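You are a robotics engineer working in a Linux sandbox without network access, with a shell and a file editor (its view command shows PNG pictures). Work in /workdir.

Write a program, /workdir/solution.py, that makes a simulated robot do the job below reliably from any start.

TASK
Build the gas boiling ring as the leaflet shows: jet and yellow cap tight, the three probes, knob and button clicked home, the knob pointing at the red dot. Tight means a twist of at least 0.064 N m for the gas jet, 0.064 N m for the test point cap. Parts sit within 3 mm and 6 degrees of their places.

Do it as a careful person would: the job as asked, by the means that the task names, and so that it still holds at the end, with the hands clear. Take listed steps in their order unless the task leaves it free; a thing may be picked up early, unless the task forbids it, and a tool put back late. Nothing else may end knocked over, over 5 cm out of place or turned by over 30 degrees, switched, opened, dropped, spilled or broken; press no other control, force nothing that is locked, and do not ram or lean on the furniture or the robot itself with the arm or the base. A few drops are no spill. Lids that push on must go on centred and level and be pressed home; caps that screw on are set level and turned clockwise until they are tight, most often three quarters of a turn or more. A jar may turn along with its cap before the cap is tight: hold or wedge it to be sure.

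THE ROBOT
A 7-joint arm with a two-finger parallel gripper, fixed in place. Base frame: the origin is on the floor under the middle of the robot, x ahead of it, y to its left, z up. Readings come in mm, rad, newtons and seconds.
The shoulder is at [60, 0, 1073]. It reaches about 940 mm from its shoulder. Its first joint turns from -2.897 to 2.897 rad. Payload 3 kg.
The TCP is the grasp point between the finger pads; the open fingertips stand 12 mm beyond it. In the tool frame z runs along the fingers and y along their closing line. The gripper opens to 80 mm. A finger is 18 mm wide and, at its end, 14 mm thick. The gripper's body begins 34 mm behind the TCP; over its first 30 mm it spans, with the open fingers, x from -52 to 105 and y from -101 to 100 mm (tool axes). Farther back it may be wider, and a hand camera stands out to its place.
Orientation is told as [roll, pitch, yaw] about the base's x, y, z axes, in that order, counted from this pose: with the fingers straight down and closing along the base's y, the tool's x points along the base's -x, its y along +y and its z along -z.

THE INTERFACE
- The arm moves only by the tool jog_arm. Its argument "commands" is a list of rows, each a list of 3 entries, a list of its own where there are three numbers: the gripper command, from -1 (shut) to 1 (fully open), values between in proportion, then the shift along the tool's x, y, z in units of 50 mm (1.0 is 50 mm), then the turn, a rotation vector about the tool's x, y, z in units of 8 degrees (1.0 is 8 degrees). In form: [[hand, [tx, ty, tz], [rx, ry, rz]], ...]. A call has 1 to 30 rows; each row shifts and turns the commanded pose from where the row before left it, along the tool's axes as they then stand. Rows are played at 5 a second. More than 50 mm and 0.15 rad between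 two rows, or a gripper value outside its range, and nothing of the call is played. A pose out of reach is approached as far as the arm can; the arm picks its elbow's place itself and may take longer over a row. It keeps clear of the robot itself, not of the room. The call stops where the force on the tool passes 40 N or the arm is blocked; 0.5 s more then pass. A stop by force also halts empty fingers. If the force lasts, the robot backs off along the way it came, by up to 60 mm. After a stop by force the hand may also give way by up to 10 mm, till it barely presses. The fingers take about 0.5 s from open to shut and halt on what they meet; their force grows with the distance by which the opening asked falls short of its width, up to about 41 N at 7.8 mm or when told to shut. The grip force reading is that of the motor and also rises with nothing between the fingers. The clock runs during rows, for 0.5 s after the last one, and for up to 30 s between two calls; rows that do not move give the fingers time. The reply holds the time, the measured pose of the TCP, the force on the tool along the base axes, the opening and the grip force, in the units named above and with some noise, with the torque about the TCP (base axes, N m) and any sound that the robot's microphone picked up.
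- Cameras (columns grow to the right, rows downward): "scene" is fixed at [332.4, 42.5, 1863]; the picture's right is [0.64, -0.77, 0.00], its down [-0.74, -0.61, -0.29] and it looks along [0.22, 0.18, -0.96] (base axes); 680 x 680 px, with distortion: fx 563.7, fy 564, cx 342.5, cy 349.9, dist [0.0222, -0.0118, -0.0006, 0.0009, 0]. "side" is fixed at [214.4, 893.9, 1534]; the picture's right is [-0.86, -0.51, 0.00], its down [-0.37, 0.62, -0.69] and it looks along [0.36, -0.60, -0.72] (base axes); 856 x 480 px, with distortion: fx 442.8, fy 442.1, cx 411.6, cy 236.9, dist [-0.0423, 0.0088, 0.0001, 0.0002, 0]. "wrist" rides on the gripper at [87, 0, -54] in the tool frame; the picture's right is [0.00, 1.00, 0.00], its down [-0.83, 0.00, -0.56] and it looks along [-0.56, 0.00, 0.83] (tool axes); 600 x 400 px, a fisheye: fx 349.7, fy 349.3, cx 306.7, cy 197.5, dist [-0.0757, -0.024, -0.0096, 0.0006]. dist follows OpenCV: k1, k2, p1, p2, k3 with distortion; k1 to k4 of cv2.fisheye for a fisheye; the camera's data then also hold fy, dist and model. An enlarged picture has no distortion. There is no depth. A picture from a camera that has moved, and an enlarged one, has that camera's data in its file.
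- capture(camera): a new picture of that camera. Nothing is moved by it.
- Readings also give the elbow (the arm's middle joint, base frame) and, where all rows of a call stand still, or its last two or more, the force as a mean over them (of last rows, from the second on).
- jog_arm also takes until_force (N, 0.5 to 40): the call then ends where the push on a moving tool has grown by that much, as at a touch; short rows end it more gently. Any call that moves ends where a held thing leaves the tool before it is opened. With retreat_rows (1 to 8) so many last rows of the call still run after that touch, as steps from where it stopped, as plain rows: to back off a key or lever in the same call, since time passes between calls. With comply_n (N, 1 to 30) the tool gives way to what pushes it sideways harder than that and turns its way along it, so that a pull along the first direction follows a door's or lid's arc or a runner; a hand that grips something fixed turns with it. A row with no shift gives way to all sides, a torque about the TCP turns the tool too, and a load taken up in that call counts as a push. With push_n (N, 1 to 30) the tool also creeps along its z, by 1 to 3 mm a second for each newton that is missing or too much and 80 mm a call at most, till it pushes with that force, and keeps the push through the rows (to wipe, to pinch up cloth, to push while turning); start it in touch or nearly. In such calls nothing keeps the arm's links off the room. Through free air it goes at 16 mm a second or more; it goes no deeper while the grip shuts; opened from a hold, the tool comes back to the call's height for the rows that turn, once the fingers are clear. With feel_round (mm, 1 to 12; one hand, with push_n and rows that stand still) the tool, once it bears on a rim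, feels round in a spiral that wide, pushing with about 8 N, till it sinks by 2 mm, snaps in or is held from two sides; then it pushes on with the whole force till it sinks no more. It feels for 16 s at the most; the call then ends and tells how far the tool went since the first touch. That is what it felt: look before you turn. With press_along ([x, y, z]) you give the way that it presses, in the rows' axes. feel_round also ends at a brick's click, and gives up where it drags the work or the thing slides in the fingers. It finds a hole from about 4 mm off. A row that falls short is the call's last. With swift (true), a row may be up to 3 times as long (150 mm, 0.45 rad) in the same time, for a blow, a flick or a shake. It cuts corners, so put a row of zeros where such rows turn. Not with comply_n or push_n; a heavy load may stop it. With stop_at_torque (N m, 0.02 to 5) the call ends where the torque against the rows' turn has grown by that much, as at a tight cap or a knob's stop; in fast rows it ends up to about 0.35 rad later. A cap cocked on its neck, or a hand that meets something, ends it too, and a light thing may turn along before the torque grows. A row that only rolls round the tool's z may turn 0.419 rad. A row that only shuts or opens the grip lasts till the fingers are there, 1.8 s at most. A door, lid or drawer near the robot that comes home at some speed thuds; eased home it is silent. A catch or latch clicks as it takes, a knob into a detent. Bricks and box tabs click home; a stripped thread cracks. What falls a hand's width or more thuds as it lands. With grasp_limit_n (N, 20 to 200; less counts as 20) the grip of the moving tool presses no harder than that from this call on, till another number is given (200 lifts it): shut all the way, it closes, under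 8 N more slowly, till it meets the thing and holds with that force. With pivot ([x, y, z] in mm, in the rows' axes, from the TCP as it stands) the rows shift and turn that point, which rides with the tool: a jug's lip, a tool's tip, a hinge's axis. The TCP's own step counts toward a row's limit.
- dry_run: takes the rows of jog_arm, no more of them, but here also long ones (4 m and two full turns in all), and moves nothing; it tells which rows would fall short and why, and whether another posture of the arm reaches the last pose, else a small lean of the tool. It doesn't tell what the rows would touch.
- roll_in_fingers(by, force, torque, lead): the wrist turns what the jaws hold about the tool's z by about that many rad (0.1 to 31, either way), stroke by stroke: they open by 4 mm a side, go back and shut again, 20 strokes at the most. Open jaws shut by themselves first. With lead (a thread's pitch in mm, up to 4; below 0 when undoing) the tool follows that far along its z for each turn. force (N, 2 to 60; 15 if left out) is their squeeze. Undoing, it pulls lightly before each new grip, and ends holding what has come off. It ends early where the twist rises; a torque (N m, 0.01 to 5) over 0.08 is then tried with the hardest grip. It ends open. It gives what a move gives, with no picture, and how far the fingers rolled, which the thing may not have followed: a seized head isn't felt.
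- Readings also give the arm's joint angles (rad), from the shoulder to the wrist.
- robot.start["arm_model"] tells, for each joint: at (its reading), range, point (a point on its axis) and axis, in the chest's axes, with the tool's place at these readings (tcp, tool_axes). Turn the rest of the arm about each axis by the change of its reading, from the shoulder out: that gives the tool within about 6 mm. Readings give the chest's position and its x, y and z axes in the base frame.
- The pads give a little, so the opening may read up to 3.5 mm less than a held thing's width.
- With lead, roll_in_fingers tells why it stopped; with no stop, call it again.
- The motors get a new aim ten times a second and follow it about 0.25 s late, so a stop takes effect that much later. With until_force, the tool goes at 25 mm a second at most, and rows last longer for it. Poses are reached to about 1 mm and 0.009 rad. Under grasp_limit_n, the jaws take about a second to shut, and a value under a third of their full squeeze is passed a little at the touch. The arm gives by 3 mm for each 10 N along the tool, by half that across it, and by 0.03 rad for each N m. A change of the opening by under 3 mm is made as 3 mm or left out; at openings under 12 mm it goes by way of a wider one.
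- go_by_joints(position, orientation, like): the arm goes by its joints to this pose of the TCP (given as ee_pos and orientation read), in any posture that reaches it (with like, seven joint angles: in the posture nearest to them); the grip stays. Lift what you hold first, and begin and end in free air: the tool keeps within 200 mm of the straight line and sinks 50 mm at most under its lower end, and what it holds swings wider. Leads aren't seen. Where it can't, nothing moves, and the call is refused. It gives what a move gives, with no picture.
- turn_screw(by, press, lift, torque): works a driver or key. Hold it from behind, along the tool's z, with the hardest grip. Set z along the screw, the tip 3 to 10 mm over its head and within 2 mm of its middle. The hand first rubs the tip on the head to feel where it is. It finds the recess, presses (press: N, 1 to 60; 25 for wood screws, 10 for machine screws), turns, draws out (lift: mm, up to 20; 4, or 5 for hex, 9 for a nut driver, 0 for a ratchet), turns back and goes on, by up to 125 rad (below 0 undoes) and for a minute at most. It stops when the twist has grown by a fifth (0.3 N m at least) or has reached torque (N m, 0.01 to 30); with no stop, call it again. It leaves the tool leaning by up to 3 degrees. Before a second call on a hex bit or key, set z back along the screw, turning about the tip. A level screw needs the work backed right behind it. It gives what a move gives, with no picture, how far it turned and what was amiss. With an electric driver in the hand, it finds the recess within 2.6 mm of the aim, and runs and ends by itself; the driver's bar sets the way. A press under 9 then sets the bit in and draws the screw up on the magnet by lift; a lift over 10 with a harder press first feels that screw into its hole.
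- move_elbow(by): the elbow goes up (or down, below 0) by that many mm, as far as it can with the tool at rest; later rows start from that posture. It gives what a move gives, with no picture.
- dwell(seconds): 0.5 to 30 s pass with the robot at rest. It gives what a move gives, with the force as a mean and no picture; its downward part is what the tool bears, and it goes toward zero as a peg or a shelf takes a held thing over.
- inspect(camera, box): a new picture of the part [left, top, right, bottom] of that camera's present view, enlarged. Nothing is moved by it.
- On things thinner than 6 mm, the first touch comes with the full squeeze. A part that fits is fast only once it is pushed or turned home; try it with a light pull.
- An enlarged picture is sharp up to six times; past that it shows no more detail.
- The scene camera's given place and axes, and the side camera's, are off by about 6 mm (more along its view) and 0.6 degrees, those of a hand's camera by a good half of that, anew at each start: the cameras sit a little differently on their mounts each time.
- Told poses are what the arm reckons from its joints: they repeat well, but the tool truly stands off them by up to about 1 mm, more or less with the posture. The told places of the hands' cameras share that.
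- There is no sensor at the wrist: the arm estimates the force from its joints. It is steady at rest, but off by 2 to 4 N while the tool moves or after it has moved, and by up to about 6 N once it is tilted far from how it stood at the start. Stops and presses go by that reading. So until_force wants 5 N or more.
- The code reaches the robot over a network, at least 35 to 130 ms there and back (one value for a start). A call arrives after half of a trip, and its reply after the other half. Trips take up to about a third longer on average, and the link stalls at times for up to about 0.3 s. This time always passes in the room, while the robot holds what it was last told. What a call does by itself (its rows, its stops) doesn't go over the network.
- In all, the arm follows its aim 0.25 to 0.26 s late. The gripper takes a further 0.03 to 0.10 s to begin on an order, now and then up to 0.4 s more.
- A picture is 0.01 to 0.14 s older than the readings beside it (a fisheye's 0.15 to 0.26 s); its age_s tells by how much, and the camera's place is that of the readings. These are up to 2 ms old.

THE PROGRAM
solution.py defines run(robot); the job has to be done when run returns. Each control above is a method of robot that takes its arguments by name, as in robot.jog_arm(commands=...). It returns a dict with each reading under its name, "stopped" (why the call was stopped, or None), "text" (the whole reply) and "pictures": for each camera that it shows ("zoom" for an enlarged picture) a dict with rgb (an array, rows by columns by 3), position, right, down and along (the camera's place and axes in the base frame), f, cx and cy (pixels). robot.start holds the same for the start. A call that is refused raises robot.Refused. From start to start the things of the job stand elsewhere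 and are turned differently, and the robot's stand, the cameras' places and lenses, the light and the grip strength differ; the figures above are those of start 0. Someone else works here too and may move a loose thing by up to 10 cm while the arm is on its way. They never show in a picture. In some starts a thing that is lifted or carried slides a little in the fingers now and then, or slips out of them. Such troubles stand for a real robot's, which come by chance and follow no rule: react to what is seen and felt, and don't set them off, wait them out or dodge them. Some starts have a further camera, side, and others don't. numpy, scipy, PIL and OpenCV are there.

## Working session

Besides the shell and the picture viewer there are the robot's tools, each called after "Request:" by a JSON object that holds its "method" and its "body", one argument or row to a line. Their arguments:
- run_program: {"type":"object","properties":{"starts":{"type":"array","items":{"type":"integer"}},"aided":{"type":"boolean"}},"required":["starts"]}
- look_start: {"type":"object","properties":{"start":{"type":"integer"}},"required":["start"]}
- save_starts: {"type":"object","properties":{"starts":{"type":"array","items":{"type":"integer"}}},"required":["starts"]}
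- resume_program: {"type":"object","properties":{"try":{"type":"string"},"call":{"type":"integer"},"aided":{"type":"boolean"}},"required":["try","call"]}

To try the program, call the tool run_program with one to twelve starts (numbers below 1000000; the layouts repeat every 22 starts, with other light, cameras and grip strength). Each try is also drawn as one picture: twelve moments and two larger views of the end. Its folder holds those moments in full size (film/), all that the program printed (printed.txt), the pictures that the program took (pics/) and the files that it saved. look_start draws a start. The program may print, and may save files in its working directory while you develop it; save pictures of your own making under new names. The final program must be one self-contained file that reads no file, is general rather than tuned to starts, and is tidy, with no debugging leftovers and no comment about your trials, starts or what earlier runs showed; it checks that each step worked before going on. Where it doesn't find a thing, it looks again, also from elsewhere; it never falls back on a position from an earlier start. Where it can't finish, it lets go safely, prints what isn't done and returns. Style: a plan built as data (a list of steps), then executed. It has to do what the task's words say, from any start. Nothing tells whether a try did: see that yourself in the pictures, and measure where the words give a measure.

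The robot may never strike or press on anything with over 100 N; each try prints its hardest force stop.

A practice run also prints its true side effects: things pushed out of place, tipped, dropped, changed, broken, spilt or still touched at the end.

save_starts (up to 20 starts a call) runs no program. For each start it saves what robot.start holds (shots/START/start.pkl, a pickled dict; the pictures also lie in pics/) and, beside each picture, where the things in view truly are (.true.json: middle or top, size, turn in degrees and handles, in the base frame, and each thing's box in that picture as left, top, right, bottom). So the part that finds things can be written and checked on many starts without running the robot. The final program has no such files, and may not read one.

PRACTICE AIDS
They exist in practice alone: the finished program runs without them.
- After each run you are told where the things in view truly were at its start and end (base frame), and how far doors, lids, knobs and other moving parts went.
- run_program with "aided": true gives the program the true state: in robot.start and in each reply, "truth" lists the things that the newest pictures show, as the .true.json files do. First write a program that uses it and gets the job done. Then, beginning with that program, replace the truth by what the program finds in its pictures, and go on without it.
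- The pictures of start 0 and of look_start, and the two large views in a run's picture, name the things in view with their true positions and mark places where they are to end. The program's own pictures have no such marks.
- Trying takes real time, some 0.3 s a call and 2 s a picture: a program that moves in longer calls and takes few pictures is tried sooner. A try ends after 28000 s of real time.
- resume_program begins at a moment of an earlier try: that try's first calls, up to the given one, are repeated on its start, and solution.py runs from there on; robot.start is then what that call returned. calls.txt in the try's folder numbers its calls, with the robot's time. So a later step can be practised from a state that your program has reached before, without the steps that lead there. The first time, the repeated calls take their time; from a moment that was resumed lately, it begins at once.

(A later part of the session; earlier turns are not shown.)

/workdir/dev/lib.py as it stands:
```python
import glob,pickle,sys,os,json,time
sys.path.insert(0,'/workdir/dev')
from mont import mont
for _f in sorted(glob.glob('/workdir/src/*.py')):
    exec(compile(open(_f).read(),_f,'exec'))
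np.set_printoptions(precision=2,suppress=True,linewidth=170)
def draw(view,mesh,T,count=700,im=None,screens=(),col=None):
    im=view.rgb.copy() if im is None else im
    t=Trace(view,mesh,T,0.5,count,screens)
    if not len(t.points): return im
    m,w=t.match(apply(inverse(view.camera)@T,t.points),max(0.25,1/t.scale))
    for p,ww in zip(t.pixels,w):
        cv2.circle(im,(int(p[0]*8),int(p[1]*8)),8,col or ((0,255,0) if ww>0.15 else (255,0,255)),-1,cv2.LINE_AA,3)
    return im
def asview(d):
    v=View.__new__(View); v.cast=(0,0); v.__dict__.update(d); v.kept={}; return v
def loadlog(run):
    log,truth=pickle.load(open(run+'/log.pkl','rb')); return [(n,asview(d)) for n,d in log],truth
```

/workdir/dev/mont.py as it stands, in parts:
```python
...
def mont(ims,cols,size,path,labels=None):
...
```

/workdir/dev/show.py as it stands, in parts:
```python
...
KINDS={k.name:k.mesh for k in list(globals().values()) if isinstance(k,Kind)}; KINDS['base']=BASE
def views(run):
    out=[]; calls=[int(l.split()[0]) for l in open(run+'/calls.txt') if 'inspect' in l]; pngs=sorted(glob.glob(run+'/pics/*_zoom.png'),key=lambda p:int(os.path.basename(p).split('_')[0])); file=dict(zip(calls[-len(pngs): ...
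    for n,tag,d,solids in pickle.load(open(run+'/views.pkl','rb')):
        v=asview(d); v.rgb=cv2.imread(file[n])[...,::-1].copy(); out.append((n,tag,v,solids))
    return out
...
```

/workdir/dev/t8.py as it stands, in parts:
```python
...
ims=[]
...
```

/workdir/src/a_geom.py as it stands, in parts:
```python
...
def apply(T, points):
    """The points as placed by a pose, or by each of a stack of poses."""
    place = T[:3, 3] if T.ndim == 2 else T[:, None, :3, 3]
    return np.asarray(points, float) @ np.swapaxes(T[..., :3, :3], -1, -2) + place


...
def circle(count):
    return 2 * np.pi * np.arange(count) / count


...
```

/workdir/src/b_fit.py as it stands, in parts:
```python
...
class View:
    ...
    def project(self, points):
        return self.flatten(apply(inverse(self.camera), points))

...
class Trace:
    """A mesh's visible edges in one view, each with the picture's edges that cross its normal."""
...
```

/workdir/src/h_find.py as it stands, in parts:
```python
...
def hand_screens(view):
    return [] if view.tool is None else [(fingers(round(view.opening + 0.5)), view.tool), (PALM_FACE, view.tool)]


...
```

```bash
cd /workdir && sed -n 18,50p runs/023_start19/trace.txt | cut -c1-200; python dev/show.py runs/023_start19 refine 4 400; sed -n 28,45p runs/023_start5/calls.txt | cut -c1-300; ls runs/023_start5
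```

```text
[25]       knob bezel 0.41 at [473.1  14.6 752.1] tilt 13 err [ 0.1 -0.4  3.1] truetilt 11
[25]       gas jet 0.38 at [ 755.5 -248.7  748.5] tilt 90 err [-0.5 -0.7  1.5] truetilt 90
[25]       igniter 0.34 at [640.  -44.2 774.5] tilt 2 err [-1.  -0.2  0.5] truetilt 0
[25]       thermocouple 0.28 at [644.2 -99.6 776. ] tilt 0 err [ 2.2 -0.6  0. ] truetilt 0
[27]   refine gas jet True 0.54 at [ 754.8 -247.9  748.3] tilt 90 err [-1.2  0.1  1.3] truetilt 90
[30]   refine igniter True 0.47 at [639.6 -43.2 774.9] tilt 1 err [-1.4  0.8  0.9] truetilt 0
[32]   refine thermocouple True 0.22 at [641.3 -93.6 776.3] tilt 0 err [-0.7  5.4  0.3] truetilt 0
[34]   refine gas jet True 0.60 at [ 754.9 -247.4  748. ] tilt 90 err [-1.1  0.6  1. ] truetilt 90
[34]   plan none
[34]   HALT [609.2 309.  819.2] [0. 1. 0.]
[34]   plan cost 10.9 at [-6.9  0.   9.5] hold lean 90 tool x [ 0.5 -0.8 -0. ] z [ 0.  0. -1.]
[37]   refine gas jet False 0.60 at [ 754.9 -247.4  748. ] tilt 90 err [-1.1  0.6  1. ] truetilt 90
[37] HITCH the gas jet is no longer where it was seen
[39]   RECOVERED False
[41]   refine gas jet True 0.60 at [ 755.1 -247.3  748. ] tilt 90 err [-0.9  0.7  1. ] truetilt 90
[41]   plan none
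[41]   HALT [609.2 309.  819.2] [0. 1. 0.]
[41]   plan cost 10.9 at [-6.9  0.   9.5] hold lean 90 tool x [ 0.5 -0.8 -0. ] z [-0.  0. -1.]
[44]   refine gas jet False 0.60 at [ 755.1 -247.3  748. ] tilt 90 err [-0.9  0.7  1. ] truetilt 90
[44] HITCH the gas jet is no longer where it was seen
[46]   RECOVERED False
[48]   refine gas jet True 0.57 at [ 755.  -247.4  748. ] tilt 90 err [-1.   0.6  1. ] truetilt 90
[48]   plan none
[48]   HALT [609.2 309.  819.2] [0. 1. 0.]
[48]   plan cost 10.9 at [-6.9 -0.   9.5] hold lean 90 tool x [ 0.5 -0.8 -0. ] z [-0.  0. -1.]
[51]   refine gas jet False 0.57 at [ 755.  -247.4  748. ] tilt 90 err [-1.   0.6  1. ] truetilt 90
[51] HITCH the gas jet is no longer where it was seen
[53]   RECOVERED False
[55]   refine gas jet True 0.59 at [ 755.1 -247.2  747.6] tilt 90 err [-0.9  0.8  0.6] truetilt 90
[55]   plan none
[55]   HALT [609.2 309.  819.2] [0. 1. 0.]
[55]   plan cost 11.0 at [-6.9  0.   9.5] hold lean 90 tool x [ 0.5 -0.8 -0. ] z [-0.  0. -1.]
[58]   refine gas jet False 0.59 at [ 755.1 -247.2  747.6] tilt 90 err [-0.9  0.8  0.6] truetilt 90
28 87.8 s inspect
29 89.6 s jog_arm
30 89.7 s inspect
31 92.1 s jog_arm
32 93.3 s jog_arm
33 93.4 s inspect
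34 125.2 s jog_arm
35 126.4 s jog_arm
36 128.0 s jog_arm
37 129.2 s jog_arm
38 129.3 s inspect
39 161.3 s jog_arm
40 162.6 s jog_arm
41 163.9 s jog_arm
42 164.0 s inspect
43 194.2 s jog_arm
44 195.7 s jog_arm
45 195.8 s inspect
bench.pkl
calls.txt
film
film.png
pics
printed.txt
solution.py
trace.txt
views.pkl
```

View /workdir/v/a.png

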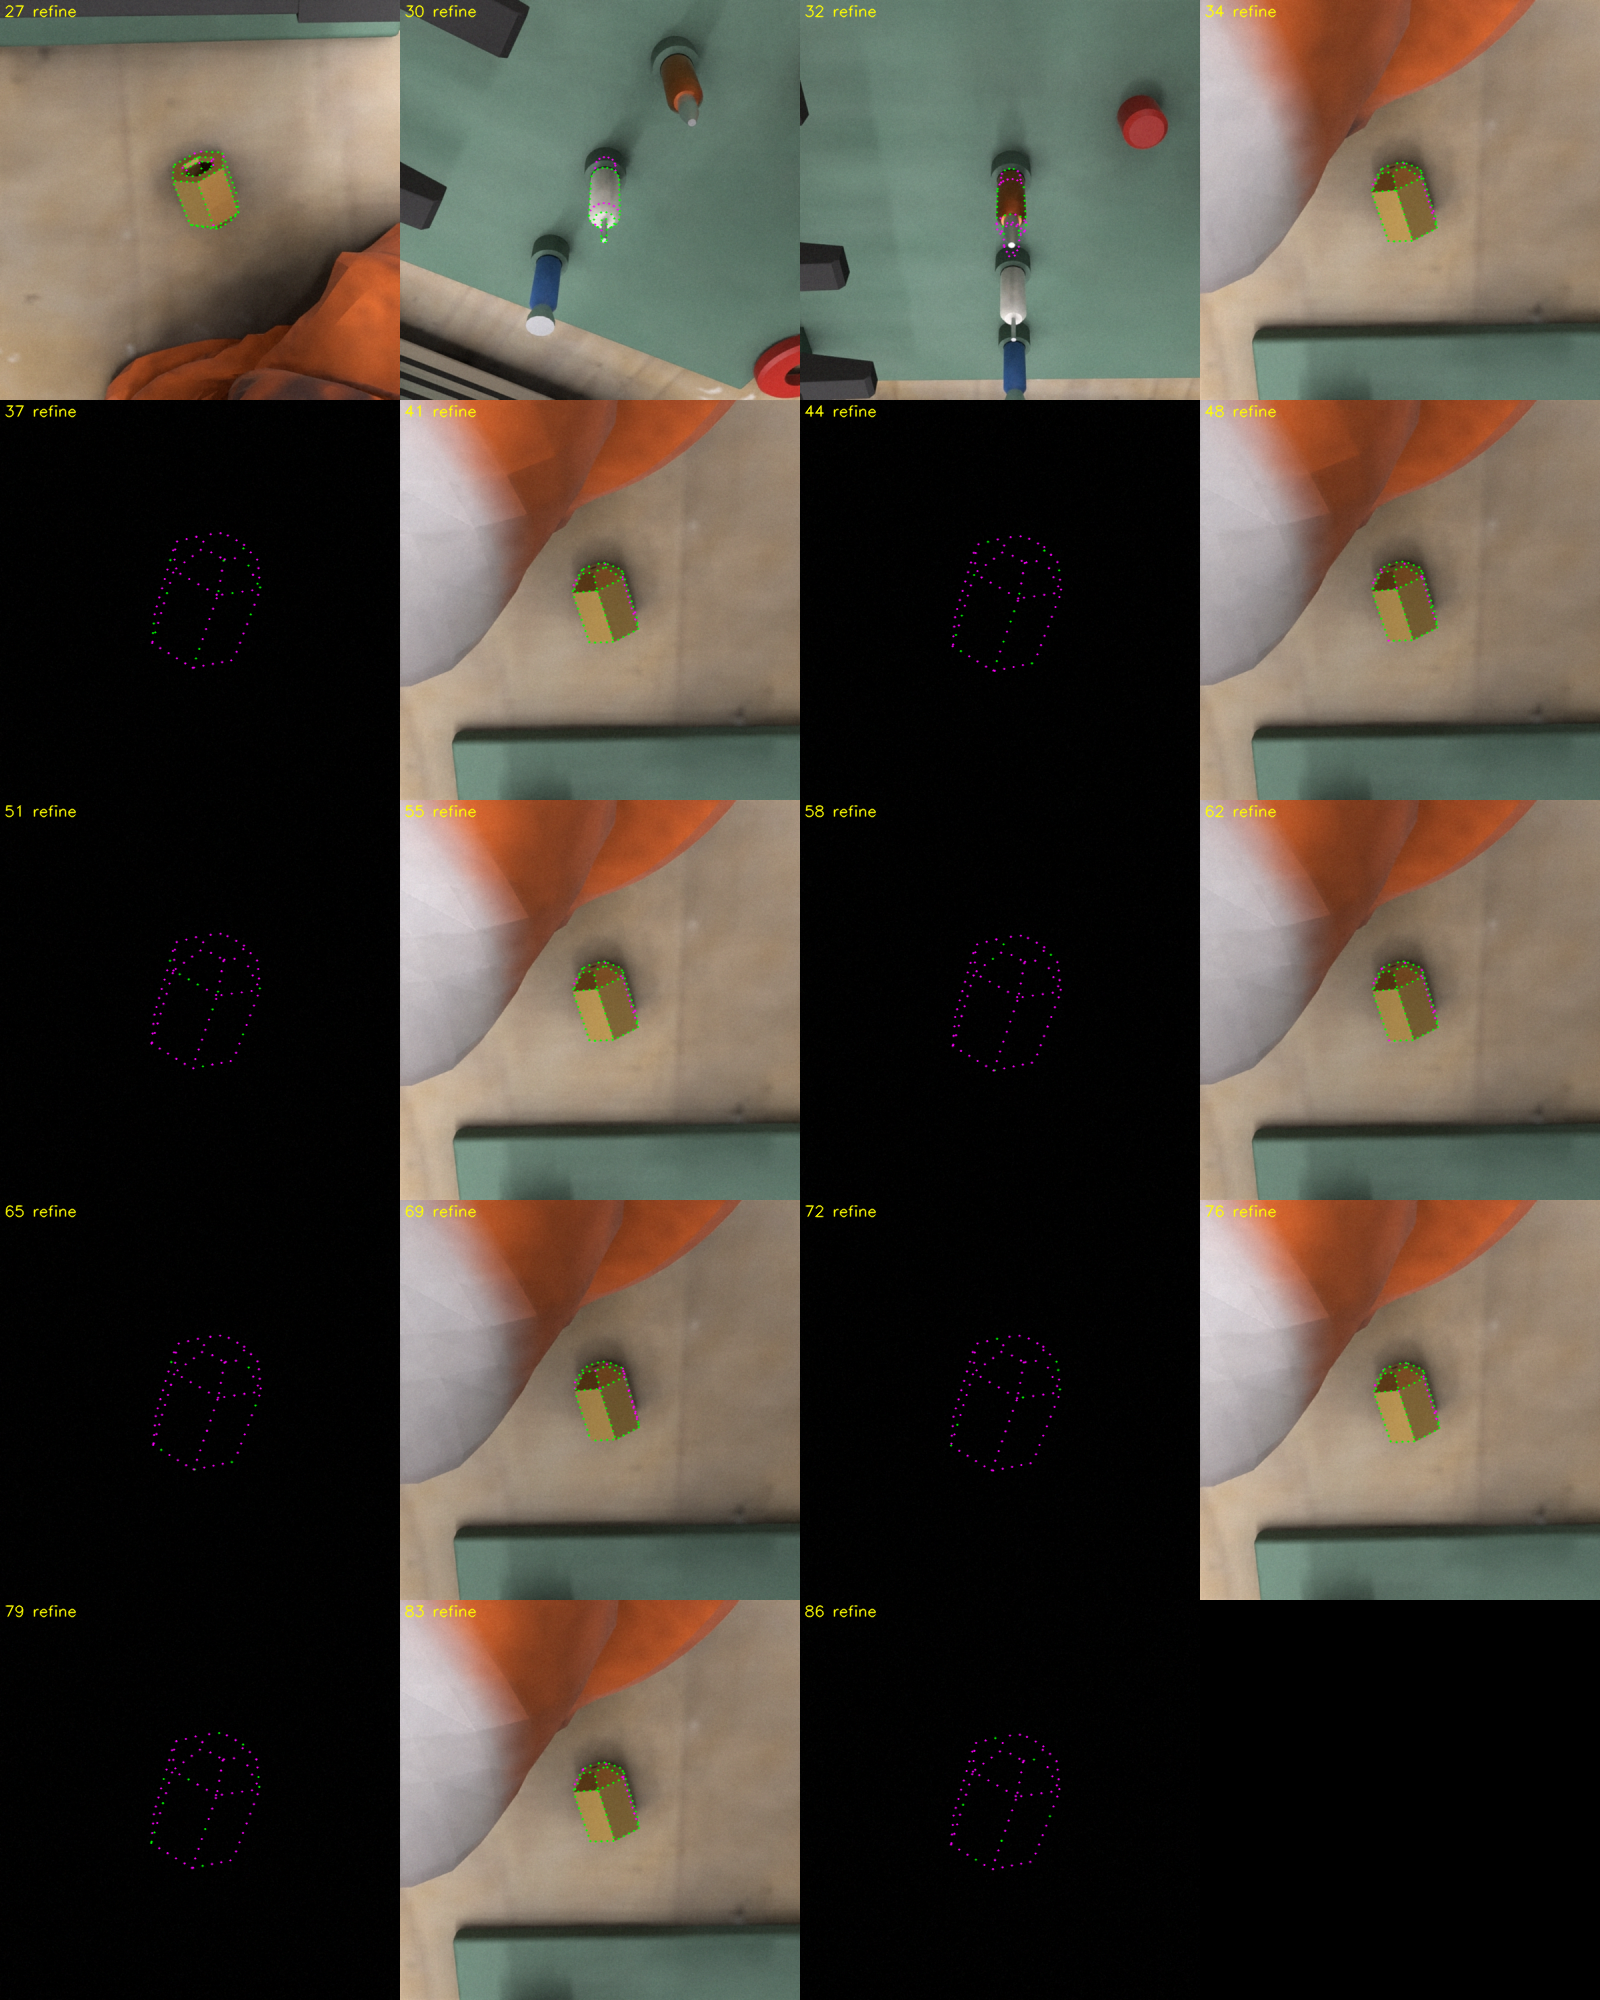

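```bash
cd /workdir && python dev/show.py runs/023_start11 395,437,442,447,474,483 3 600; cat runs/023_start5/calls.txt | sed -n 28,50p | cut -c1-200 >/dev/null; sed -n 18,60p runs/023_start5/trace.txt | cut -c1-200
```

```text
[25]       burner cap 0.42 at [379.4 476.3 752.1] tilt 13 err [ 1.4 -1.7  0.1] truetilt 19
[25]       pan rest 0.41 at [635.4 -45.  788.2] tilt 0 err [-2.6 -0.   1.2] truetilt 2
[25]       pan rest 0.35 at [501.5 924.8 788.3] tilt 0 err [-136.5  849.8    1.3] truetilt 2
[25]       pan rest 0.34 at [624.8 863.3 780.3] tilt 0 err [-13.2 788.3  -6.7] truetilt 2
[25]       igniter 0.27 at [539.7  15.9 774.5] tilt 3 err [-0.3  0.9  0.5] truetilt 0
[25]       thermocouple 0.20 at [545.7 -36.8 776.1] tilt 1 err [5.7 3.2 0.1] truetilt 0
[28]   refine igniter True 0.43 at [539.9  15.4 774.7] tilt 1 err [-0.1  0.4  0.7] truetilt 0
[30]   refine thermocouple True 0.23 at [542.9 -37.7 776.4] tilt 0 err [2.9 2.3 0.4] truetilt 0
[33]   refine gas jet True 0.49 at [ 644.5 -190.6  748. ] tilt 91 err [-0.5  0.4  1. ] truetilt 90
[33]   plan none
[33]   HALT [567.  212.6 819.3] [-0. -1.  0.]
[33]   plan cost 12.3 at [-6.9  0.   9.5] hold lean 90 tool x [-0.1 -1.  -0. ] z [-0.  0. -1.]
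[33] HITCH jog_arm was refused: the controller broke the call off; the robot may have moved
[35]   RECOVERED False
[38]   refine gas jet True 0.58 at [ 644.7 -190.9  747.9] tilt 90 err [-0.3  0.1  0.9] truetilt 90
[38]   plan none
[38]   HALT [567.  212.6 819.3] [-0. -1.  0.]
[38]   plan cost 12.3 at [-6.9  0.   9.5] hold lean 90 tool x [-0.1 -1.  -0. ] z [-0.  0. -1.]
[38] HITCH jog_arm was refused: the controller broke the call off; the robot may have moved
[40]   RECOVERED False
[42]   refine gas jet True 0.58 at [ 644.7 -190.9  748. ] tilt 90 err [-0.3  0.1  1. ] truetilt 90
[42]   plan none
[42]   HALT [567.  212.6 819.3] [-0. -1.  0.]
[42]   plan cost 12.3 at [-6.9 -0.   9.5] hold lean 90 tool x [-0.1 -1.  -0. ] z [-0.  0. -1.]
[45]   refine gas jet True 0.61 at [ 644.5 -191.3  748.5] tilt 90 err [-0.5 -0.3  1.5] truetilt 90
[45]   plan cost 12.2 at [-6.9  0.   9.5] hold lean 90 tool x [-0.1 -1.   0. ] z [-0. -0. -1.]
[50]   lower -0.1 [0.1 0.3] F [1.7, 2.1, 0.3]
[51]   grasp 15.8/23 [-7.9 -4.6  6.7]
[58]   lower 1.1 [ 0.4 -0.3] F [1.7, 1.5, 4.4]
[62]   refine gas jet True 0.56 at [566.6 203.9 818. ] tilt 89 err [-1.4 -0.1  1. ] truetilt 90
[62]   plan cost 10.9 at [-8.5  0.  18. ] hold lean 65 tool x [ 0.4 -0.8 -0.4] z [-0.2  0.4 -0.9]
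[65]   refine gas jet True 0.60 at [566.8 204.3 817.7] tilt 90 err [-1.2  0.3  0.7] truetilt 90
[65]   plan cost 11.6 at [-8.5 -0.  18. ] hold lean 65 tool x [ 0.4 -0.8 -0.4] z [-0.2  0.4 -0.9]
[70]   lower -0.5 [-0.1  0.1] F [3.6, 0.0, 2.4]
[71]   grasp 15.8/16 [-12.8  -0.1  14.9]
[74]   gauge [ 1.6  0.2 -0.4] [0.3 0.3 0. ] 0.40 0.40 n27 at [580.4 291.7 868.4] tilt 0 err [ 0.4 -0.3  0.4] truetilt 0
[74]      base 0.50 [ 0.1  0.4 -0. ]
[78]   lower -0.5 [0.1 0.4] F [-1.3, -0.8, 2.4]
[79]   gauge [-0.3 -0.   0.1] [ 0.2 -0.4  0. ] 0.42 0.43 n27 at [581.  292.8 845.7] tilt 1 err [ 0.  -0.2  0.7] truetilt 0
[79]      base 0.48 [-0.1  0.1  0.2]
[83]     jog_arm {'until_force': 7.0} [580.0, 300.6, 842.7] F [-2.5, -0.1, 2.9] w 15.8 ['stopped in row 3: touch']
[83]   lower 5.1 [ 0.7 -0.2] F [-2.5, -0.1, 2.9]
[83]   offer 3.1
```

View /workdir/v/a.png

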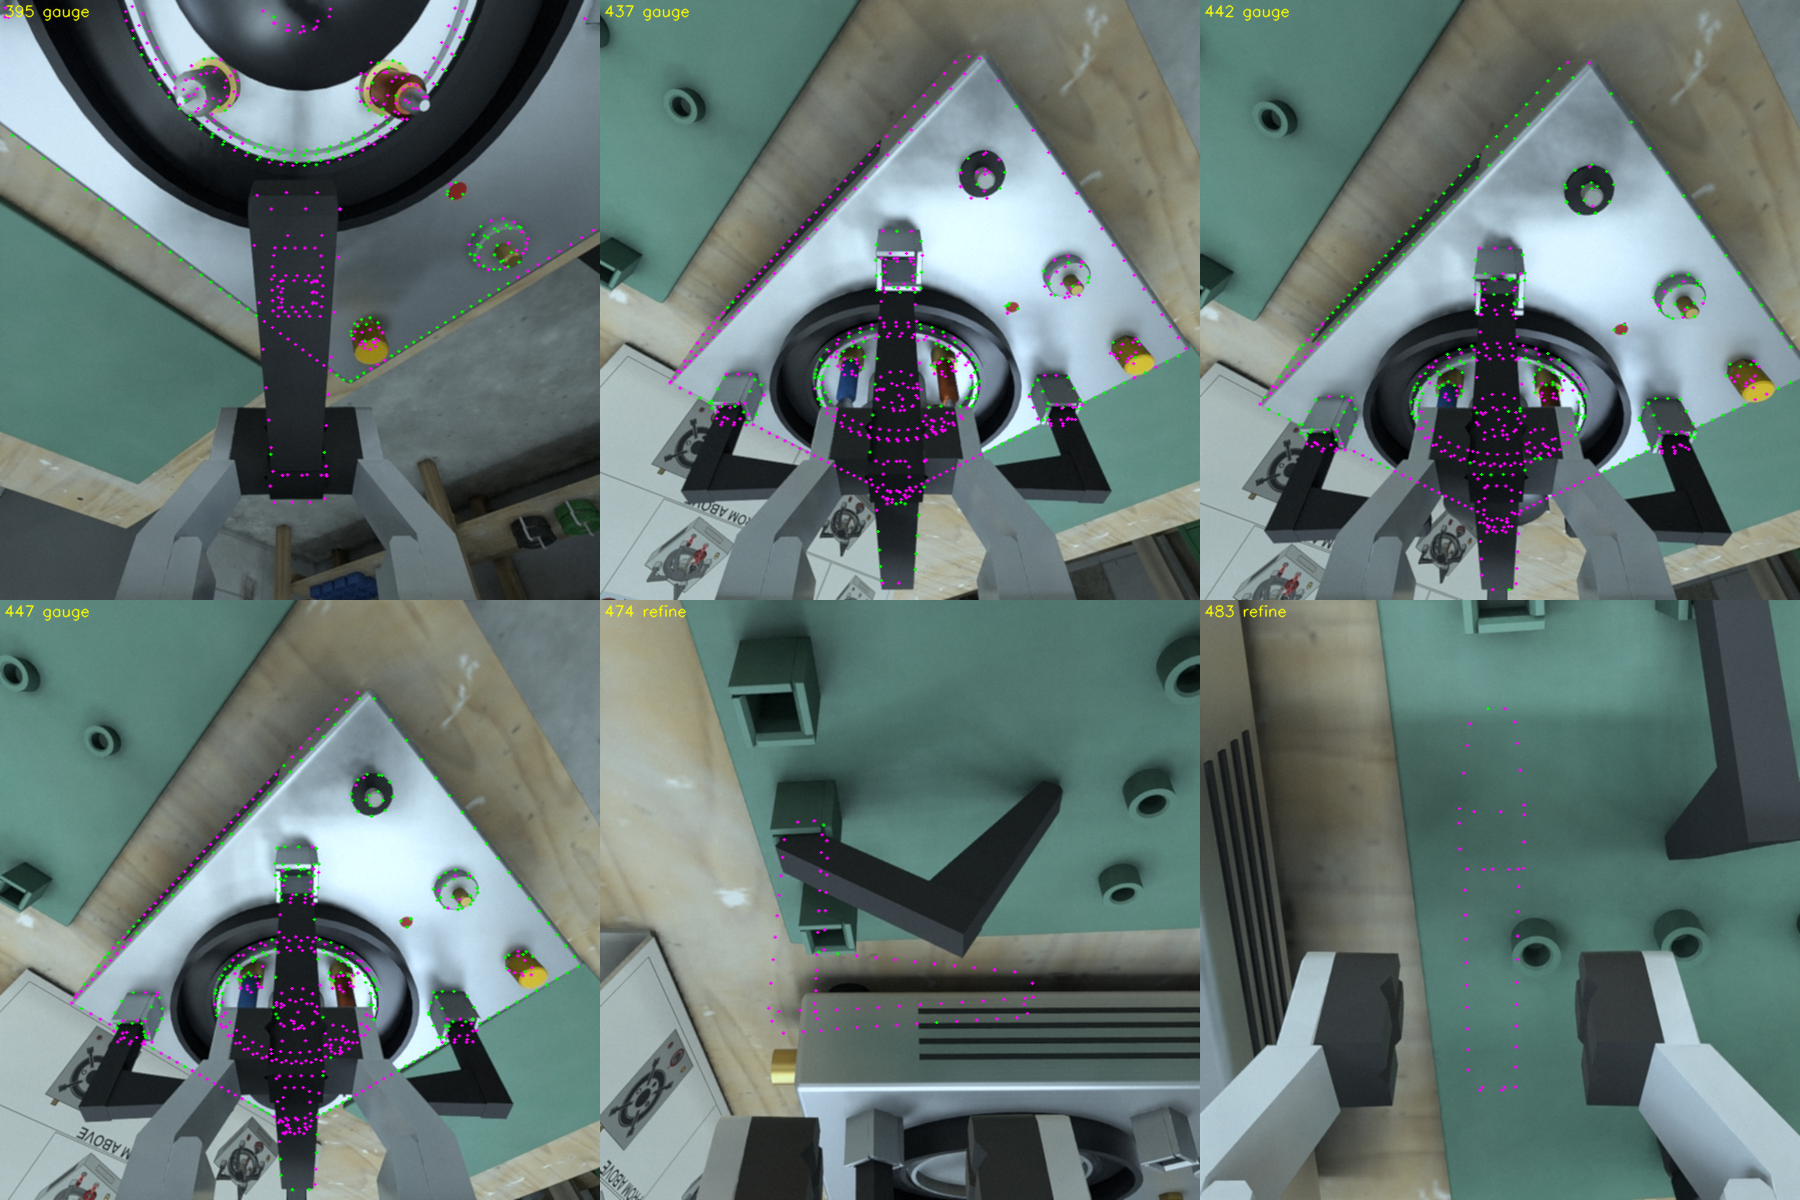

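```bash
cd /workdir && for d in runs/019_start0 runs/019_start3 runs/023_start5 runs/023_start11; do echo == $d; grep -E "gauge|STEP" $d/trace.txt | sed -E 's/ at \[[^]]*\]//; s/^\[[0-9]+\] +//; s/clock.*//' | cut -c1-120; done | awk '/gauge/{printf "%s\n",$0} /STEP|==/{print}' | head -150
```

```text
== runs/019_start0
STEP gas jet False 
== runs/019_start3
gauge [-1.5 -0.3  0.1] [-0.  -5.1 -0.7] 0.36 0.40 n27 tilt 5 err [-0.1  0.3  0.6] truetilt 0
gauge [0.1 0.1 1.2] [0.1 0.2 1.3] 0.39 0.41 n27 tilt 0 err [ 1.1  2.  -0.3] truetilt 0
gauge [-0.1  0.  -0.1] [ 0.1 -0.3 -0.4] 0.42 0.42 n27 tilt 1 err [1.  1.3 0.1] truetilt 0
STEP gas jet True 
gauge [ 0.6 -0.2  0.5] [0.2 1.9 0.5] 0.32 0.35 n9 tilt 2
gauge [-0.9 -0.2 -0. ] [-0.  -3.  -0.1] 0.33 0.37 n9 tilt 3
STEP test point cap True 
gauge [-1.1 -0.5  0.7] [ 0.9 -1.6  0.3] 0.36 0.36 n9 tilt 2 err [0.3 2.  0.3] truetilt 1
gauge [ 0.5 -0.  -0. ] [ 0.   0.7 -0.3] 0.22 0.22 n49 tilt 1 err [ 0.3  2.2 -0. ] truetilt 1
STEP igniter True 
gauge [-0.8 -0.3  0.7] [-0.1 -1.3 -0.1] 0.39 0.42 n9 tilt 1 err [0.6 2.2 0.3] truetilt 0
gauge [-0.3  0.1 -0.1] [-0.1 -0.5 -0.3] 0.37 0.38 n9 tilt 0 err [0.3 1.4 0.7] truetilt 2
STEP thermocouple True 
gauge [-1.1 -1.  -0.3] [ 0.  -1.9 -0.1] 0.37 0.38 n9 tilt 2 err [0.4 1.4 0.8] truetilt 0
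gauge [-0.4  0.   0.1] [-0.1 -0.7  0.2] 0.37 0.37 n9 tilt 1 err [0.8 1.  0.7] truetilt 2
STEP pilot burner True 
gauge [-3.1 -1.2  2.7] [ 1.9 -0.1  2.1] 0.23 0.39 n45 tilt 2 err [-0.8  0.5  0.6] truetilt 2
gauge [ 0.1 -0.3  0.4] [0.1 0.3 0.1] 0.36 0.36 n45 tilt 0 err [-0.8  0.7  0.8] truetilt 0
STEP spill ring True 
gauge [ 0.2 -0.5 -0. ] [0.1 0.1 0.6] 0.49 0.49 n9 tilt 0 err [0.2 0.4 0.1] truetilt 0
gauge [ 0.2 -0.1 -0.1] [0.3 0.1 0.9] 0.51 0.51 n9 tilt 1 err [ 0.8  1.  -0.1] truetilt 1
STEP burner body True 
gauge [-0.2 -0.4  0.3] [-0.  -0.6 -1.5] 0.40 0.40 n9 tilt 1 err [-0.3  1.1  0.7] truetilt 0
gauge [ 0.  -0.   0.1] [-0.2  0.1 -1.1] 0.47 0.47 n9 tilt 1 err [0.4 0.6 0.4] truetilt 0
STEP flame ring True 
gauge [-0.1  0.6  0.4] [-0.3 -0.7  0.4] 0.45 0.45 n9 tilt 1 err [1.  0.7 0.4] truetilt 0
gauge [0.  0.1 0. ] [ 0.  -0.1  0. ] 0.41 0.41 n9 tilt 0 err [ 0.7  1.  -0.3] truetilt 1
STEP burner cap True 
gauge [-0.5  0.2  0.3] [-0.  -0.3  0.2] 0.52 0.52 n9 tilt 1 err [-0.2  0.9  0.5] truetilt 0
gauge [-0.1  0.1  0. ] [-0. -0. -0.] 0.53 0.53 n9 tilt 0 err [-0.1  0.6  0.2] truetilt 0
STEP pan rest 1 True 
gauge [-0.4  0.3 -0.4] [ 0.1 -0.2 -0.1] 0.40 0.40 n9 tilt 1 err [-0.2  1.3  0.2] truetilt 0
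gauge [-0.1  0.1  0.1] [ 0.   0.  -0.1] 0.41 0.41 n9 tilt 0 err [0.2 0.8 0.5] truetilt 0
STEP pan rest 2 True 
gauge [-1.4  0.1 -2.3] [ 0.1 -1.9 -0.1] 0.52 0.53 n9 tilt 2 err [-0.7  1.8  0.4] truetilt 0
gauge [-0.1  0.  -0.2] [ 0.  -0.2 -0. ] 0.53 0.53 n9 tilt 0 err [-0.6  1.3  0.7] truetilt 2
STEP pan rest 3 True 
gauge [-2.5 -0.7  2.8] [ 0.3 -1.9 -0.1] 0.46 0.48 n9 tilt 2 err [ 1.1  2.3 -1. ] truetilt 0
gauge [ 1.6 -0.1 -2.1] [0.  1.2 0.2] 0.45 0.46 n9 tilt 1 err [1.  1.6 0.2] truetilt 2
STEP pan rest 4 True 
gauge [-0.1 -0.1  0.4] [ 0.1 -0.2 -0.9] 0.42 0.42 n9 tilt 1 err [0.3 0.4 0.7] truetilt 0
gauge [-0.1  0.   0. ] [ 0.1 -0.4  0.1] 0.42 0.42 n9 tilt 1 err [-0.4  0.9  0.1] truetilt 0
STEP knob bezel True 
gauge [-1.1 -0.   5.2] [ 0.1  0.5 -0. ] 0.19 0.38 n9 tilt 1 err [0.3 0.3 0.2] truetilt 0
gauge [ 0.2 -0.   0.1] [0.1 0.3 0.2] 0.31 0.32 n9 tilt 0 err [0.1 0.4 0.9] truetilt 1
STEP gas knob True 
gauge [-0.3  0.4  0.2] [-0.1 -1.3  0.4] 0.55 0.58 n9 tilt 1 err [-0.3  0.4  1. ] truetilt 1
gauge [ 0.1 -0.1  0.1] [ 0.1  0.4 -0.1] 0.49 0.49 n9 tilt 0 err [0.6 0.8 0.5] truetilt 2
STEP spark button True 
== runs/023_start5
gauge [ 1.6  0.2 -0.4] [0.3 0.3 0. ] 0.40 0.40 n27 tilt 0 err [ 0.4 -0.3  0.4] truetilt 0
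gauge [-0.3 -0.   0.1] [ 0.2 -0.4  0. ] 0.42 0.43 n27 tilt 1 err [ 0.  -0.2  0.7] truetilt 0
STEP gas jet True 
gauge [0.  0.2 0.3] [-0.   0.2 -0.2] 0.51 0.51 n9 tilt 0
gauge [-0.  0.  0.] [-0.1 -0.  -0. ] 0.44 0.45 n9 tilt 0
STEP test point cap True 
gauge [0.1 0.6 0.8] [-1.   0.1  0.4] 0.47 0.48 n9 tilt 1 err [0.4 0.1 0.1] truetilt 1
gauge [ 0.5 -0.  -0.1] [0.  0.6 0.4] 0.51 0.51 n9 tilt 1 err [ 0.4  0.5 -0.8] truetilt 0
STEP igniter True 
gauge [-0.7  0.4  1. ] [-0.6 -1.   0.3] 0.43 0.44 n9 tilt 1 err [ 0.1  0.8 -0.4] truetilt 1
gauge [ 0.4 -0.1  0.2] [ 0.2  0.6 -0.5] 0.44 0.45 n9 tilt 0 err [-0.2  0.1 -0.1] truetilt 0
STEP thermocouple True 
gauge [-0.9 -0.  -0.5] [-0.5 -1.5  0.7] 0.38 0.39 n9 tilt 1 err [-0.6 -0.1  0.3] truetilt 0
gauge [-0.4 -0.1  0.2] [-0.  -0.6  0.3] 0.38 0.38 n9 tilt 1 err [-0.7 -0.5  0.7] truetilt 2
STEP pilot burner True 
gauge [-1.3 -0.2  2.9] [0.9 1.3 1.3] 0.22 0.26 n245 tilt 1 err [-1.7 -1.4  1.7] truetilt 2
gauge [-0.8 -0.6  0.6] [ 1.5 -1.   0.2] 0.40 0.41 n45 tilt 2 err [-0.9 -1.2  0.5] truetilt 2
STEP spill ring True 
gauge [0.4 0.3 1.3] [ 0.1 -0.4  1.4] 0.35 0.42 n9 tilt 0 err [ 0.1 -0.2 -0. ] truetilt 0
gauge [ 0.5  0.1 -0.3] [-0.1  0.3 -0.1] 0.49 0.50 n9 tilt 0 err [0.2 0.1 0.6] truetilt 1
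STEP burner body True 
gauge [0.2 0.4 0.8] [ 0.  -0.8  0.2] 0.37 0.41 n9 tilt 1 err [0.  0.4 0.3] truetilt 0
gauge [ 0.2 -0.  -0.1] [-0.   0.4  0.1] 0.55 0.56 n9 tilt 1 err [ 0.  -0.2 -0.3] truetilt 1
STEP flame ring True 
gauge [-0.   0.2  2.3] [ 0.  -1.4  0.7] 0.39 0.43 n9 tilt 1 err [ 0.3  0.1 -0.3] truetilt 0
gauge [ 0.5  0.2 -0.4] [-0.   0.3  0.2] 0.38 0.44 n9 tilt 1 err [-0.5  0.  -0.7] truetilt 1
STEP burner cap True 
gauge [ 0.3 -0.1 -0. ] [-0.1  0.3 -0.2] 0.49 0.49 n9 tilt 1 err [-0.6  0.9  0.5] truetilt 1
gauge [-0.7  0.1 -0. ] [-0.  -0.5 -0. ] 0.51 0.51 n9 tilt 0 err [-0.4  0.5  0.3] truetilt 0
STEP pan rest 1 True 
gauge [-0.9  0.  -0.1] [ 0.1 -0.6 -0.1] 0.46 0.46 n9 tilt 1 err [-0.8  0.1 -0.6] truetilt 0
gauge [-0.2 -0.   0. ] [ 0.  -0.1 -0. ] 0.45 0.46 n9 tilt 0 err [-0.6 -0.4  0.1] truetilt 1
STEP pan rest 2 True 
gauge [-0.1 -0.1 -0.1] [ 0.   0.  -0.4] 0.49 0.49 n9 tilt 0 err [ 1.  -0.4  0.1] truetilt 0
gauge [-0.3 -0.   0. ] [ 0.  -0.2  0. ] 0.50 0.50 n9 tilt 0 err [ 0.2 -0.8  0.3] truetilt 0
STEP pan rest 3 True 
gauge [0.8 0.3 0.7] [ 0.1  0.6 -0.6] 0.50 0.54 n9 tilt 1 err [ 0.4  0.6 -1.5] truetilt 0
gauge [-1.2 -0.  -0. ] [ 0.1 -1.   0.1] 0.49 0.49 n9 tilt 0 err [ 0.9  1.4 -0.4] truetilt 1
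STEP pan rest 4 True 
gauge [0.  0.4 1.1] [-0.1 -0.5  1.3] 0.36 0.37 n9 tilt 1 err [ 0.5 -0.2  0.4] truetilt 0
gauge [ 0.1  0.  -0.1] [ 0.1 -0.  -0.3] 0.40 0.40 n9 tilt 0 err [-0.4  0.5  0.5] truetilt 1
STEP knob bezel True 
gauge [ 0.9  0.  -0.6] [ 0.3  1.4 -1.2] 0.39 0.39 n9 tilt 1 err [-0.9  0.4  1.2] truetilt 1
gauge [ 0.3 -0.  -0.1] [0.  0.3 0.2] 0.37 0.38 n9 tilt 0 err [-0.9 -0.2  1.2] truetilt 0
STEP gas knob True 
gauge [-0.1  0.3  0.1] [-0.  -0.6  0.2] 0.55 0.56 n9 tilt 0 err [-0.3 -0.5  0.6] truetilt 1
gauge [0.2 0.  0.1] [ 0.2  0.9 -0.3] 0.51 0.53 n9 tilt 1 err [-0.5 -0.6  0. ] truetilt 1
STEP spark button True 
== runs/023_start11
gauge [ 0.2  0.1 -0.3] [-1.4  1.6 -2.2] 0.35 0.35 n27 tilt 2 err [ 0.3 -1.   0.1] truetilt 1
gauge [ 0.  0. -0.] [-0.3  0.  -0.6] 0.36 0.37 n27 tilt 0 err [-0.3 -1.1 -0.3] truetilt 1
STEP gas jet True 
gauge [-0.4 -0.4 -0.7] [ 0.5 -0.5  1.7] 0.31 0.34 n9 tilt 1
gauge [0.2 0.  0.1] [0.1 0.8 0.5] 0.36 0.39 n9 tilt 1
STEP test point cap True 
gauge [-1.3 -0.3  0.7] [-0.  -2.5  0.9] 0.42 0.42 n9 tilt 3 err [1.2 0.3 0.3] truetilt 1
gauge [ 0.3 -0.  -0. ] [-0.1  0.5  0.1] 0.38 0.39 n9 tilt 0 err [1.  0.8 0.2] truetilt 3
STEP igniter True 
gauge [-2.4 -0.1  0.3] [-0.5 -4.  -0.8] 0.40 0.40 n9 tilt 4 err [1.3 0.7 0.4] truetilt 0
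gauge [0.4 0.  0.1] [0.1 0.6 0.5] 0.38 0.38 n9 tilt 0 err [1.3 1.  0.2] truetilt 4
STEP thermocouple True 
gauge [-1.5 -0.   0.2] [ 0.2 -2.7 -0.1] 0.40 0.40 n9 tilt 3 err [ 1.6  1.1 -0.2] truetilt 0
gauge [ 0.5 -0.  -0.3] [ 0.   1.  -0.4] 0.37 0.38 n9 tilt 1 err [1.7 0.6 0.4] truetilt 3
STEP pilot burner True 
gauge [-5.8 -1.4  1.7] [1.5 0.6 4.1] 0.16 0.42 n45 tilt 2 err [ 0.1  0.3 -0.7] truetilt 2
gauge [ 0.  -0.2  0. ] [ 0.1  0.  -0. ] 0.39 0.39 n45 tilt 0 err [ 0.6  0.6 -0.7] truetilt 0
STEP spill ring True 
gauge [-0.2 -0.2 -0.4] [ 0.1  0.  -0.6] 0.49 0.49 n9 tilt 0 err [-0.4  0.4  0.3] truetilt 0
gauge [ 0.  0. -0.] [0.3 0.  0.7] 0.47 0.47 n9 tilt 0 err [-0.3  0.6  0.6] truetilt 0
STEP burner body True 
gauge [-0.   0.3 -0.1] [-0.1  0.   0.7] 0.46 0.46 n9 tilt 0 err [1.6 0.9 0.1] truetilt 0
gauge [-0.1 -0.   0. ] [-0.  -0.1 -0.4] 0.45 0.45 n9 tilt 0 err [ 1.8  0.1 -0. ] truetilt 0
STEP flame ring True 
gauge [-0.2 -0.7  0.7] [-0.1 -0.4  0.5] 0.49 0.50 n9 tilt 0 err [0.6 0.5 0. ] truetilt 1
gauge [-0.  -0.1  0. ] [-0.1  0.   0.1] 0.52 0.52 n9 tilt 0 err [ 0.6  0.2 -0.1] truetilt 0
STEP burner cap True 
gauge [-0.3  0.1 -0.1] [ 0.  -0.1 -0. ] 0.46 0.48 n9 tilt 0 err [ 0.5 -1.6 -0.8] truetilt 0
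gauge [-0.4  0.1  0.1] [-0.1 -0.2 -0. ] 0.50 0.50 n9 tilt 0 err [ 0.4 -1.9 -0.8] truetilt 0
STEP pan rest 1 True 
gauge [-0.6 -0.5  0.2] [-0.2 -0.4 -0.1] 0.43 0.44 n9 tilt 0 err [ 2.6  1.  -0.8] truetilt 0
gauge [-0.1 -0.1  0. ] [-0.  -0.   0.1] 0.43 0.43 n9 tilt 0 err [ 2.3  0.4 -0.7] truetilt 1
STEP pan rest 2 True 
gauge [ 0.8 -0.1 -0.4] [-0.1  0.7 -0.5] 0.43 0.44 n9 tilt 1 err [-0.7  1.1 -0.5] truetilt 1
gauge [-0.3  0.   0. ] [-0.  -0.1  0. ] 0.46 0.46 n9 tilt 0 err [-0.7  0.9 -1.1] truetilt 0
gauge [-0.6 -0.  -0. ] [ 0.  -0.4 -0. ] 0.47 0.47 n9 tilt 1 err [-0.   1.3 -1.1] truetilt 0
gauge [-0.1 -0.   0. ] [ 0.  -0.1  0. ] 0.47 0.47 n9 tilt 1 err [ 0.1  1.3 -0.6] truetilt 1
gauge [-0.2 -0.   0. ] [-0.  -0.2  0. ] 0.50 0.50 n9 tilt 0 err [-0.6  1.1 -0.7] truetilt 0
gauge [-0.1 -0.   0. ] [ 0. -0.  0.] 0.49 0.49 n9 tilt 0 err [-0.1  1.3 -1. ] truetilt 0
STEP pan rest 3 True 
gauge [-1.3 -0.   2.7] [-0.  -0.9 -0.3] 0.31 0.38 n9 tilt 1 err [ 1.  -0.1 -1.8] truetilt 0
gauge [-7.3 -0.4  4.2] [ 0.3 -5.6  0.1] 0.31 0.39 n9 tilt 6 err [ 2.8  2.1 -3.8] truetilt 1
gauge [ 0.3 -0.  -0.1] [ 0.   0.2 -0.1] 0.40 0.40 n9 tilt 0 err [ 2.3  1.7 -3.3] truetilt 6
gauge [ 0.1  0.1 -0. ] [-0.   0.1  0. ] 0.37 0.38 n9 tilt 1 err [ 2.5  1.4 -3.3] truetilt 7
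gauge [ 0.3 -0.  -0.2] [0.  0.2 0.1] 0.40 0.40 n9 tilt 1 err [ 2.6  1.7 -4. ] truetilt 7
gauge [-0.1 -0.2  0. ] [ 0.2 -0.   0.2] 0.35 0.35 n9 tilt 0 err [ 2.5  1.5 -3.5] truetilt 7
gauge [ 0.4  0.2 -0.1] [-0.2  0.3 -0.4] 0.38 0.38 n9 tilt 2 err [-1.8 -0.6 -3.4] truetilt 9
STEP pan rest 4 False 
```

```bash
cd /workdir && cat dev/crop.py dev/mont.py dev/t8.py; cat > dev/near.py <<'E'
# crops round a solid: near.py kindname tags cols size run...
from show import *
name,tags,cols,size=sys.argv[1].split(','),sys.argv[2].split(','),int(sys.argv[3]),int(sys.argv[4]); ims=[];labels=[]
for run in sys.argv[5:]:
    run,_,only=run.partition(':')
    for n,tag,v,solids in views(glob.glob('runs/'+run)[0]):
        if tag in tags and solids[0][0] in name and (not only or str(n) in only.split(',')):
            k,T=solids[0]; m=KINDS[k]; P=v.project(apply(T,m.corners)); c=(P.min(0)+P.max(0))/2; r=np.ptp(P,axis=0).max()*0.62
            s=size/(2*r); A=np.array([[s,0,(r-c[0])*s],[0,s,(r-c[1])*s]])
            im=cv2.warpAffine((255*(v.rgb/255.)**0.7).astype(np.uint8),A,(size,size),flags=cv2.INTER_CUBIC)
            t=Trace(v,m,T,0.5,130,hand_screens(v))
            for p in t.pixels: cv2.circle(im,tuple(int(x*8) for x in A@[*p,1]),9,(255,0,255),-1,cv2.LINE_AA,3)
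            ims.append(im); labels.append(f'{run[-7:]} {n}')
mont(ims,cols,size,'v/a.png',labels)
E
python dev/near.py thermocouple gauge,refine,seat 5 380 023_start11 023_start5
```

```text
from show import *
run=glob.glob('runs/'+sys.argv[1]+'*')[0]; want=sys.argv[2].split(','); ims=[]; labels=[]
for n,tag,v,solids in views(run):
    if (str(n) in want or tag in want) and n not in labels:
        name,T=solids[0]; m=KINDS[name]; P=v.project(apply(T,m.corners)); c=(P.min(0)+P.max(0))/2; h=min(max(np.ptp(P,axis=0).max()*0.75,60),v.size[0]/2); c=np.clip(c,h,v.size-h)
        M=np.array([[300/h,0,300-c[0]*300/h],[0,300/h,300-c[1]*300/h]])
        im=cv2.warpAffine(np.uint8(255*(v.rgb/255.)**0.6),M,(600,600),flags=cv2.INTER_CUBIC)
        t=Trace(v,m,T,0.5,120,hand_screens(v))
        if len(t.points):
          _,w=t.match(apply(inverse(v.camera)@T,t.points),max(0.25,1/t.scale))
          for p,ww in zip(t.pixels@M[:,:2].T+M[:,2],w): cv2.circle(im,(int(p[0]*8),int(p[1]*8)),12,(0,255,0) if ww>0.15 else (255,0,255),-1,cv2.LINE_AA,3)
        ims.append(im); labels.append(n)
mont(ims,int(sys.argv[3]) if len(sys.argv)>3 else 4,int(sys.argv[4]) if len(sys.argv)>4 else 450,'v/a.png',labels)
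import cv2,numpy as np
def mont(ims,cols,size,path,labels=None):
    out=[]
    for i,im in enumerate(ims):
        s=size/max(im.shape[:2]); t=cv2.resize(im,None,fx=s,fy=s,interpolation=cv2.INTER_AREA if s<1 else cv2.INTER_CUBIC)
        if t.ndim==2: t=np.dstack([t]*3)
        c=np.zeros((size,size,3),np.uint8); c[:t.shape[0],:t.shape[1]]=t[:size,:size,::-1]
        if labels is not None: cv2.putText(c,str(labels[i]),(4,16),0,0.5,(0,255,255),1,cv2.LINE_AA)
        out.append(c)
    while len(out)%cols: out.append(np.zeros_like(out[0]))
    cv2.imwrite(path,np.vstack([np.hstack(out[i:i+cols]) for i in range(0,len(out),cols)]))
from show import *
KK={k.name:k for k in list(globals().values()) if isinstance(k,Kind)}
V={n:(v,s) for n,t,v,s in views('runs/018_start3')}
class O: pass
ims=[]
for n,prior in ((137,134),(247,0),(253,0)):
    v,s=V[n]; name,T=s[0]
    sc=Scout.__new__(Scout); sc.hand=O(); sc.hand.held=Part(KK[name],inverse(v.tool)@T); sc.hand.carried=T; sc.hand.arm=O(); sc.hand.arm.tool=v.tool; sc.eyes=O(); sc.eyes.zoom=lambda *a:v
    t=time.time(); sc.gauge(); T2=v.tool@sc.hand.held.pose
    print(n,(T2-T)[:3,3],np.degrees(angle_between(T2[:3,2],Z)),time.time()-t); ims.append(draw(v,KK[name].mesh,T2,300,screens=hand_screens(v)))
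mont(ims,3,600,'v/a.png')
```

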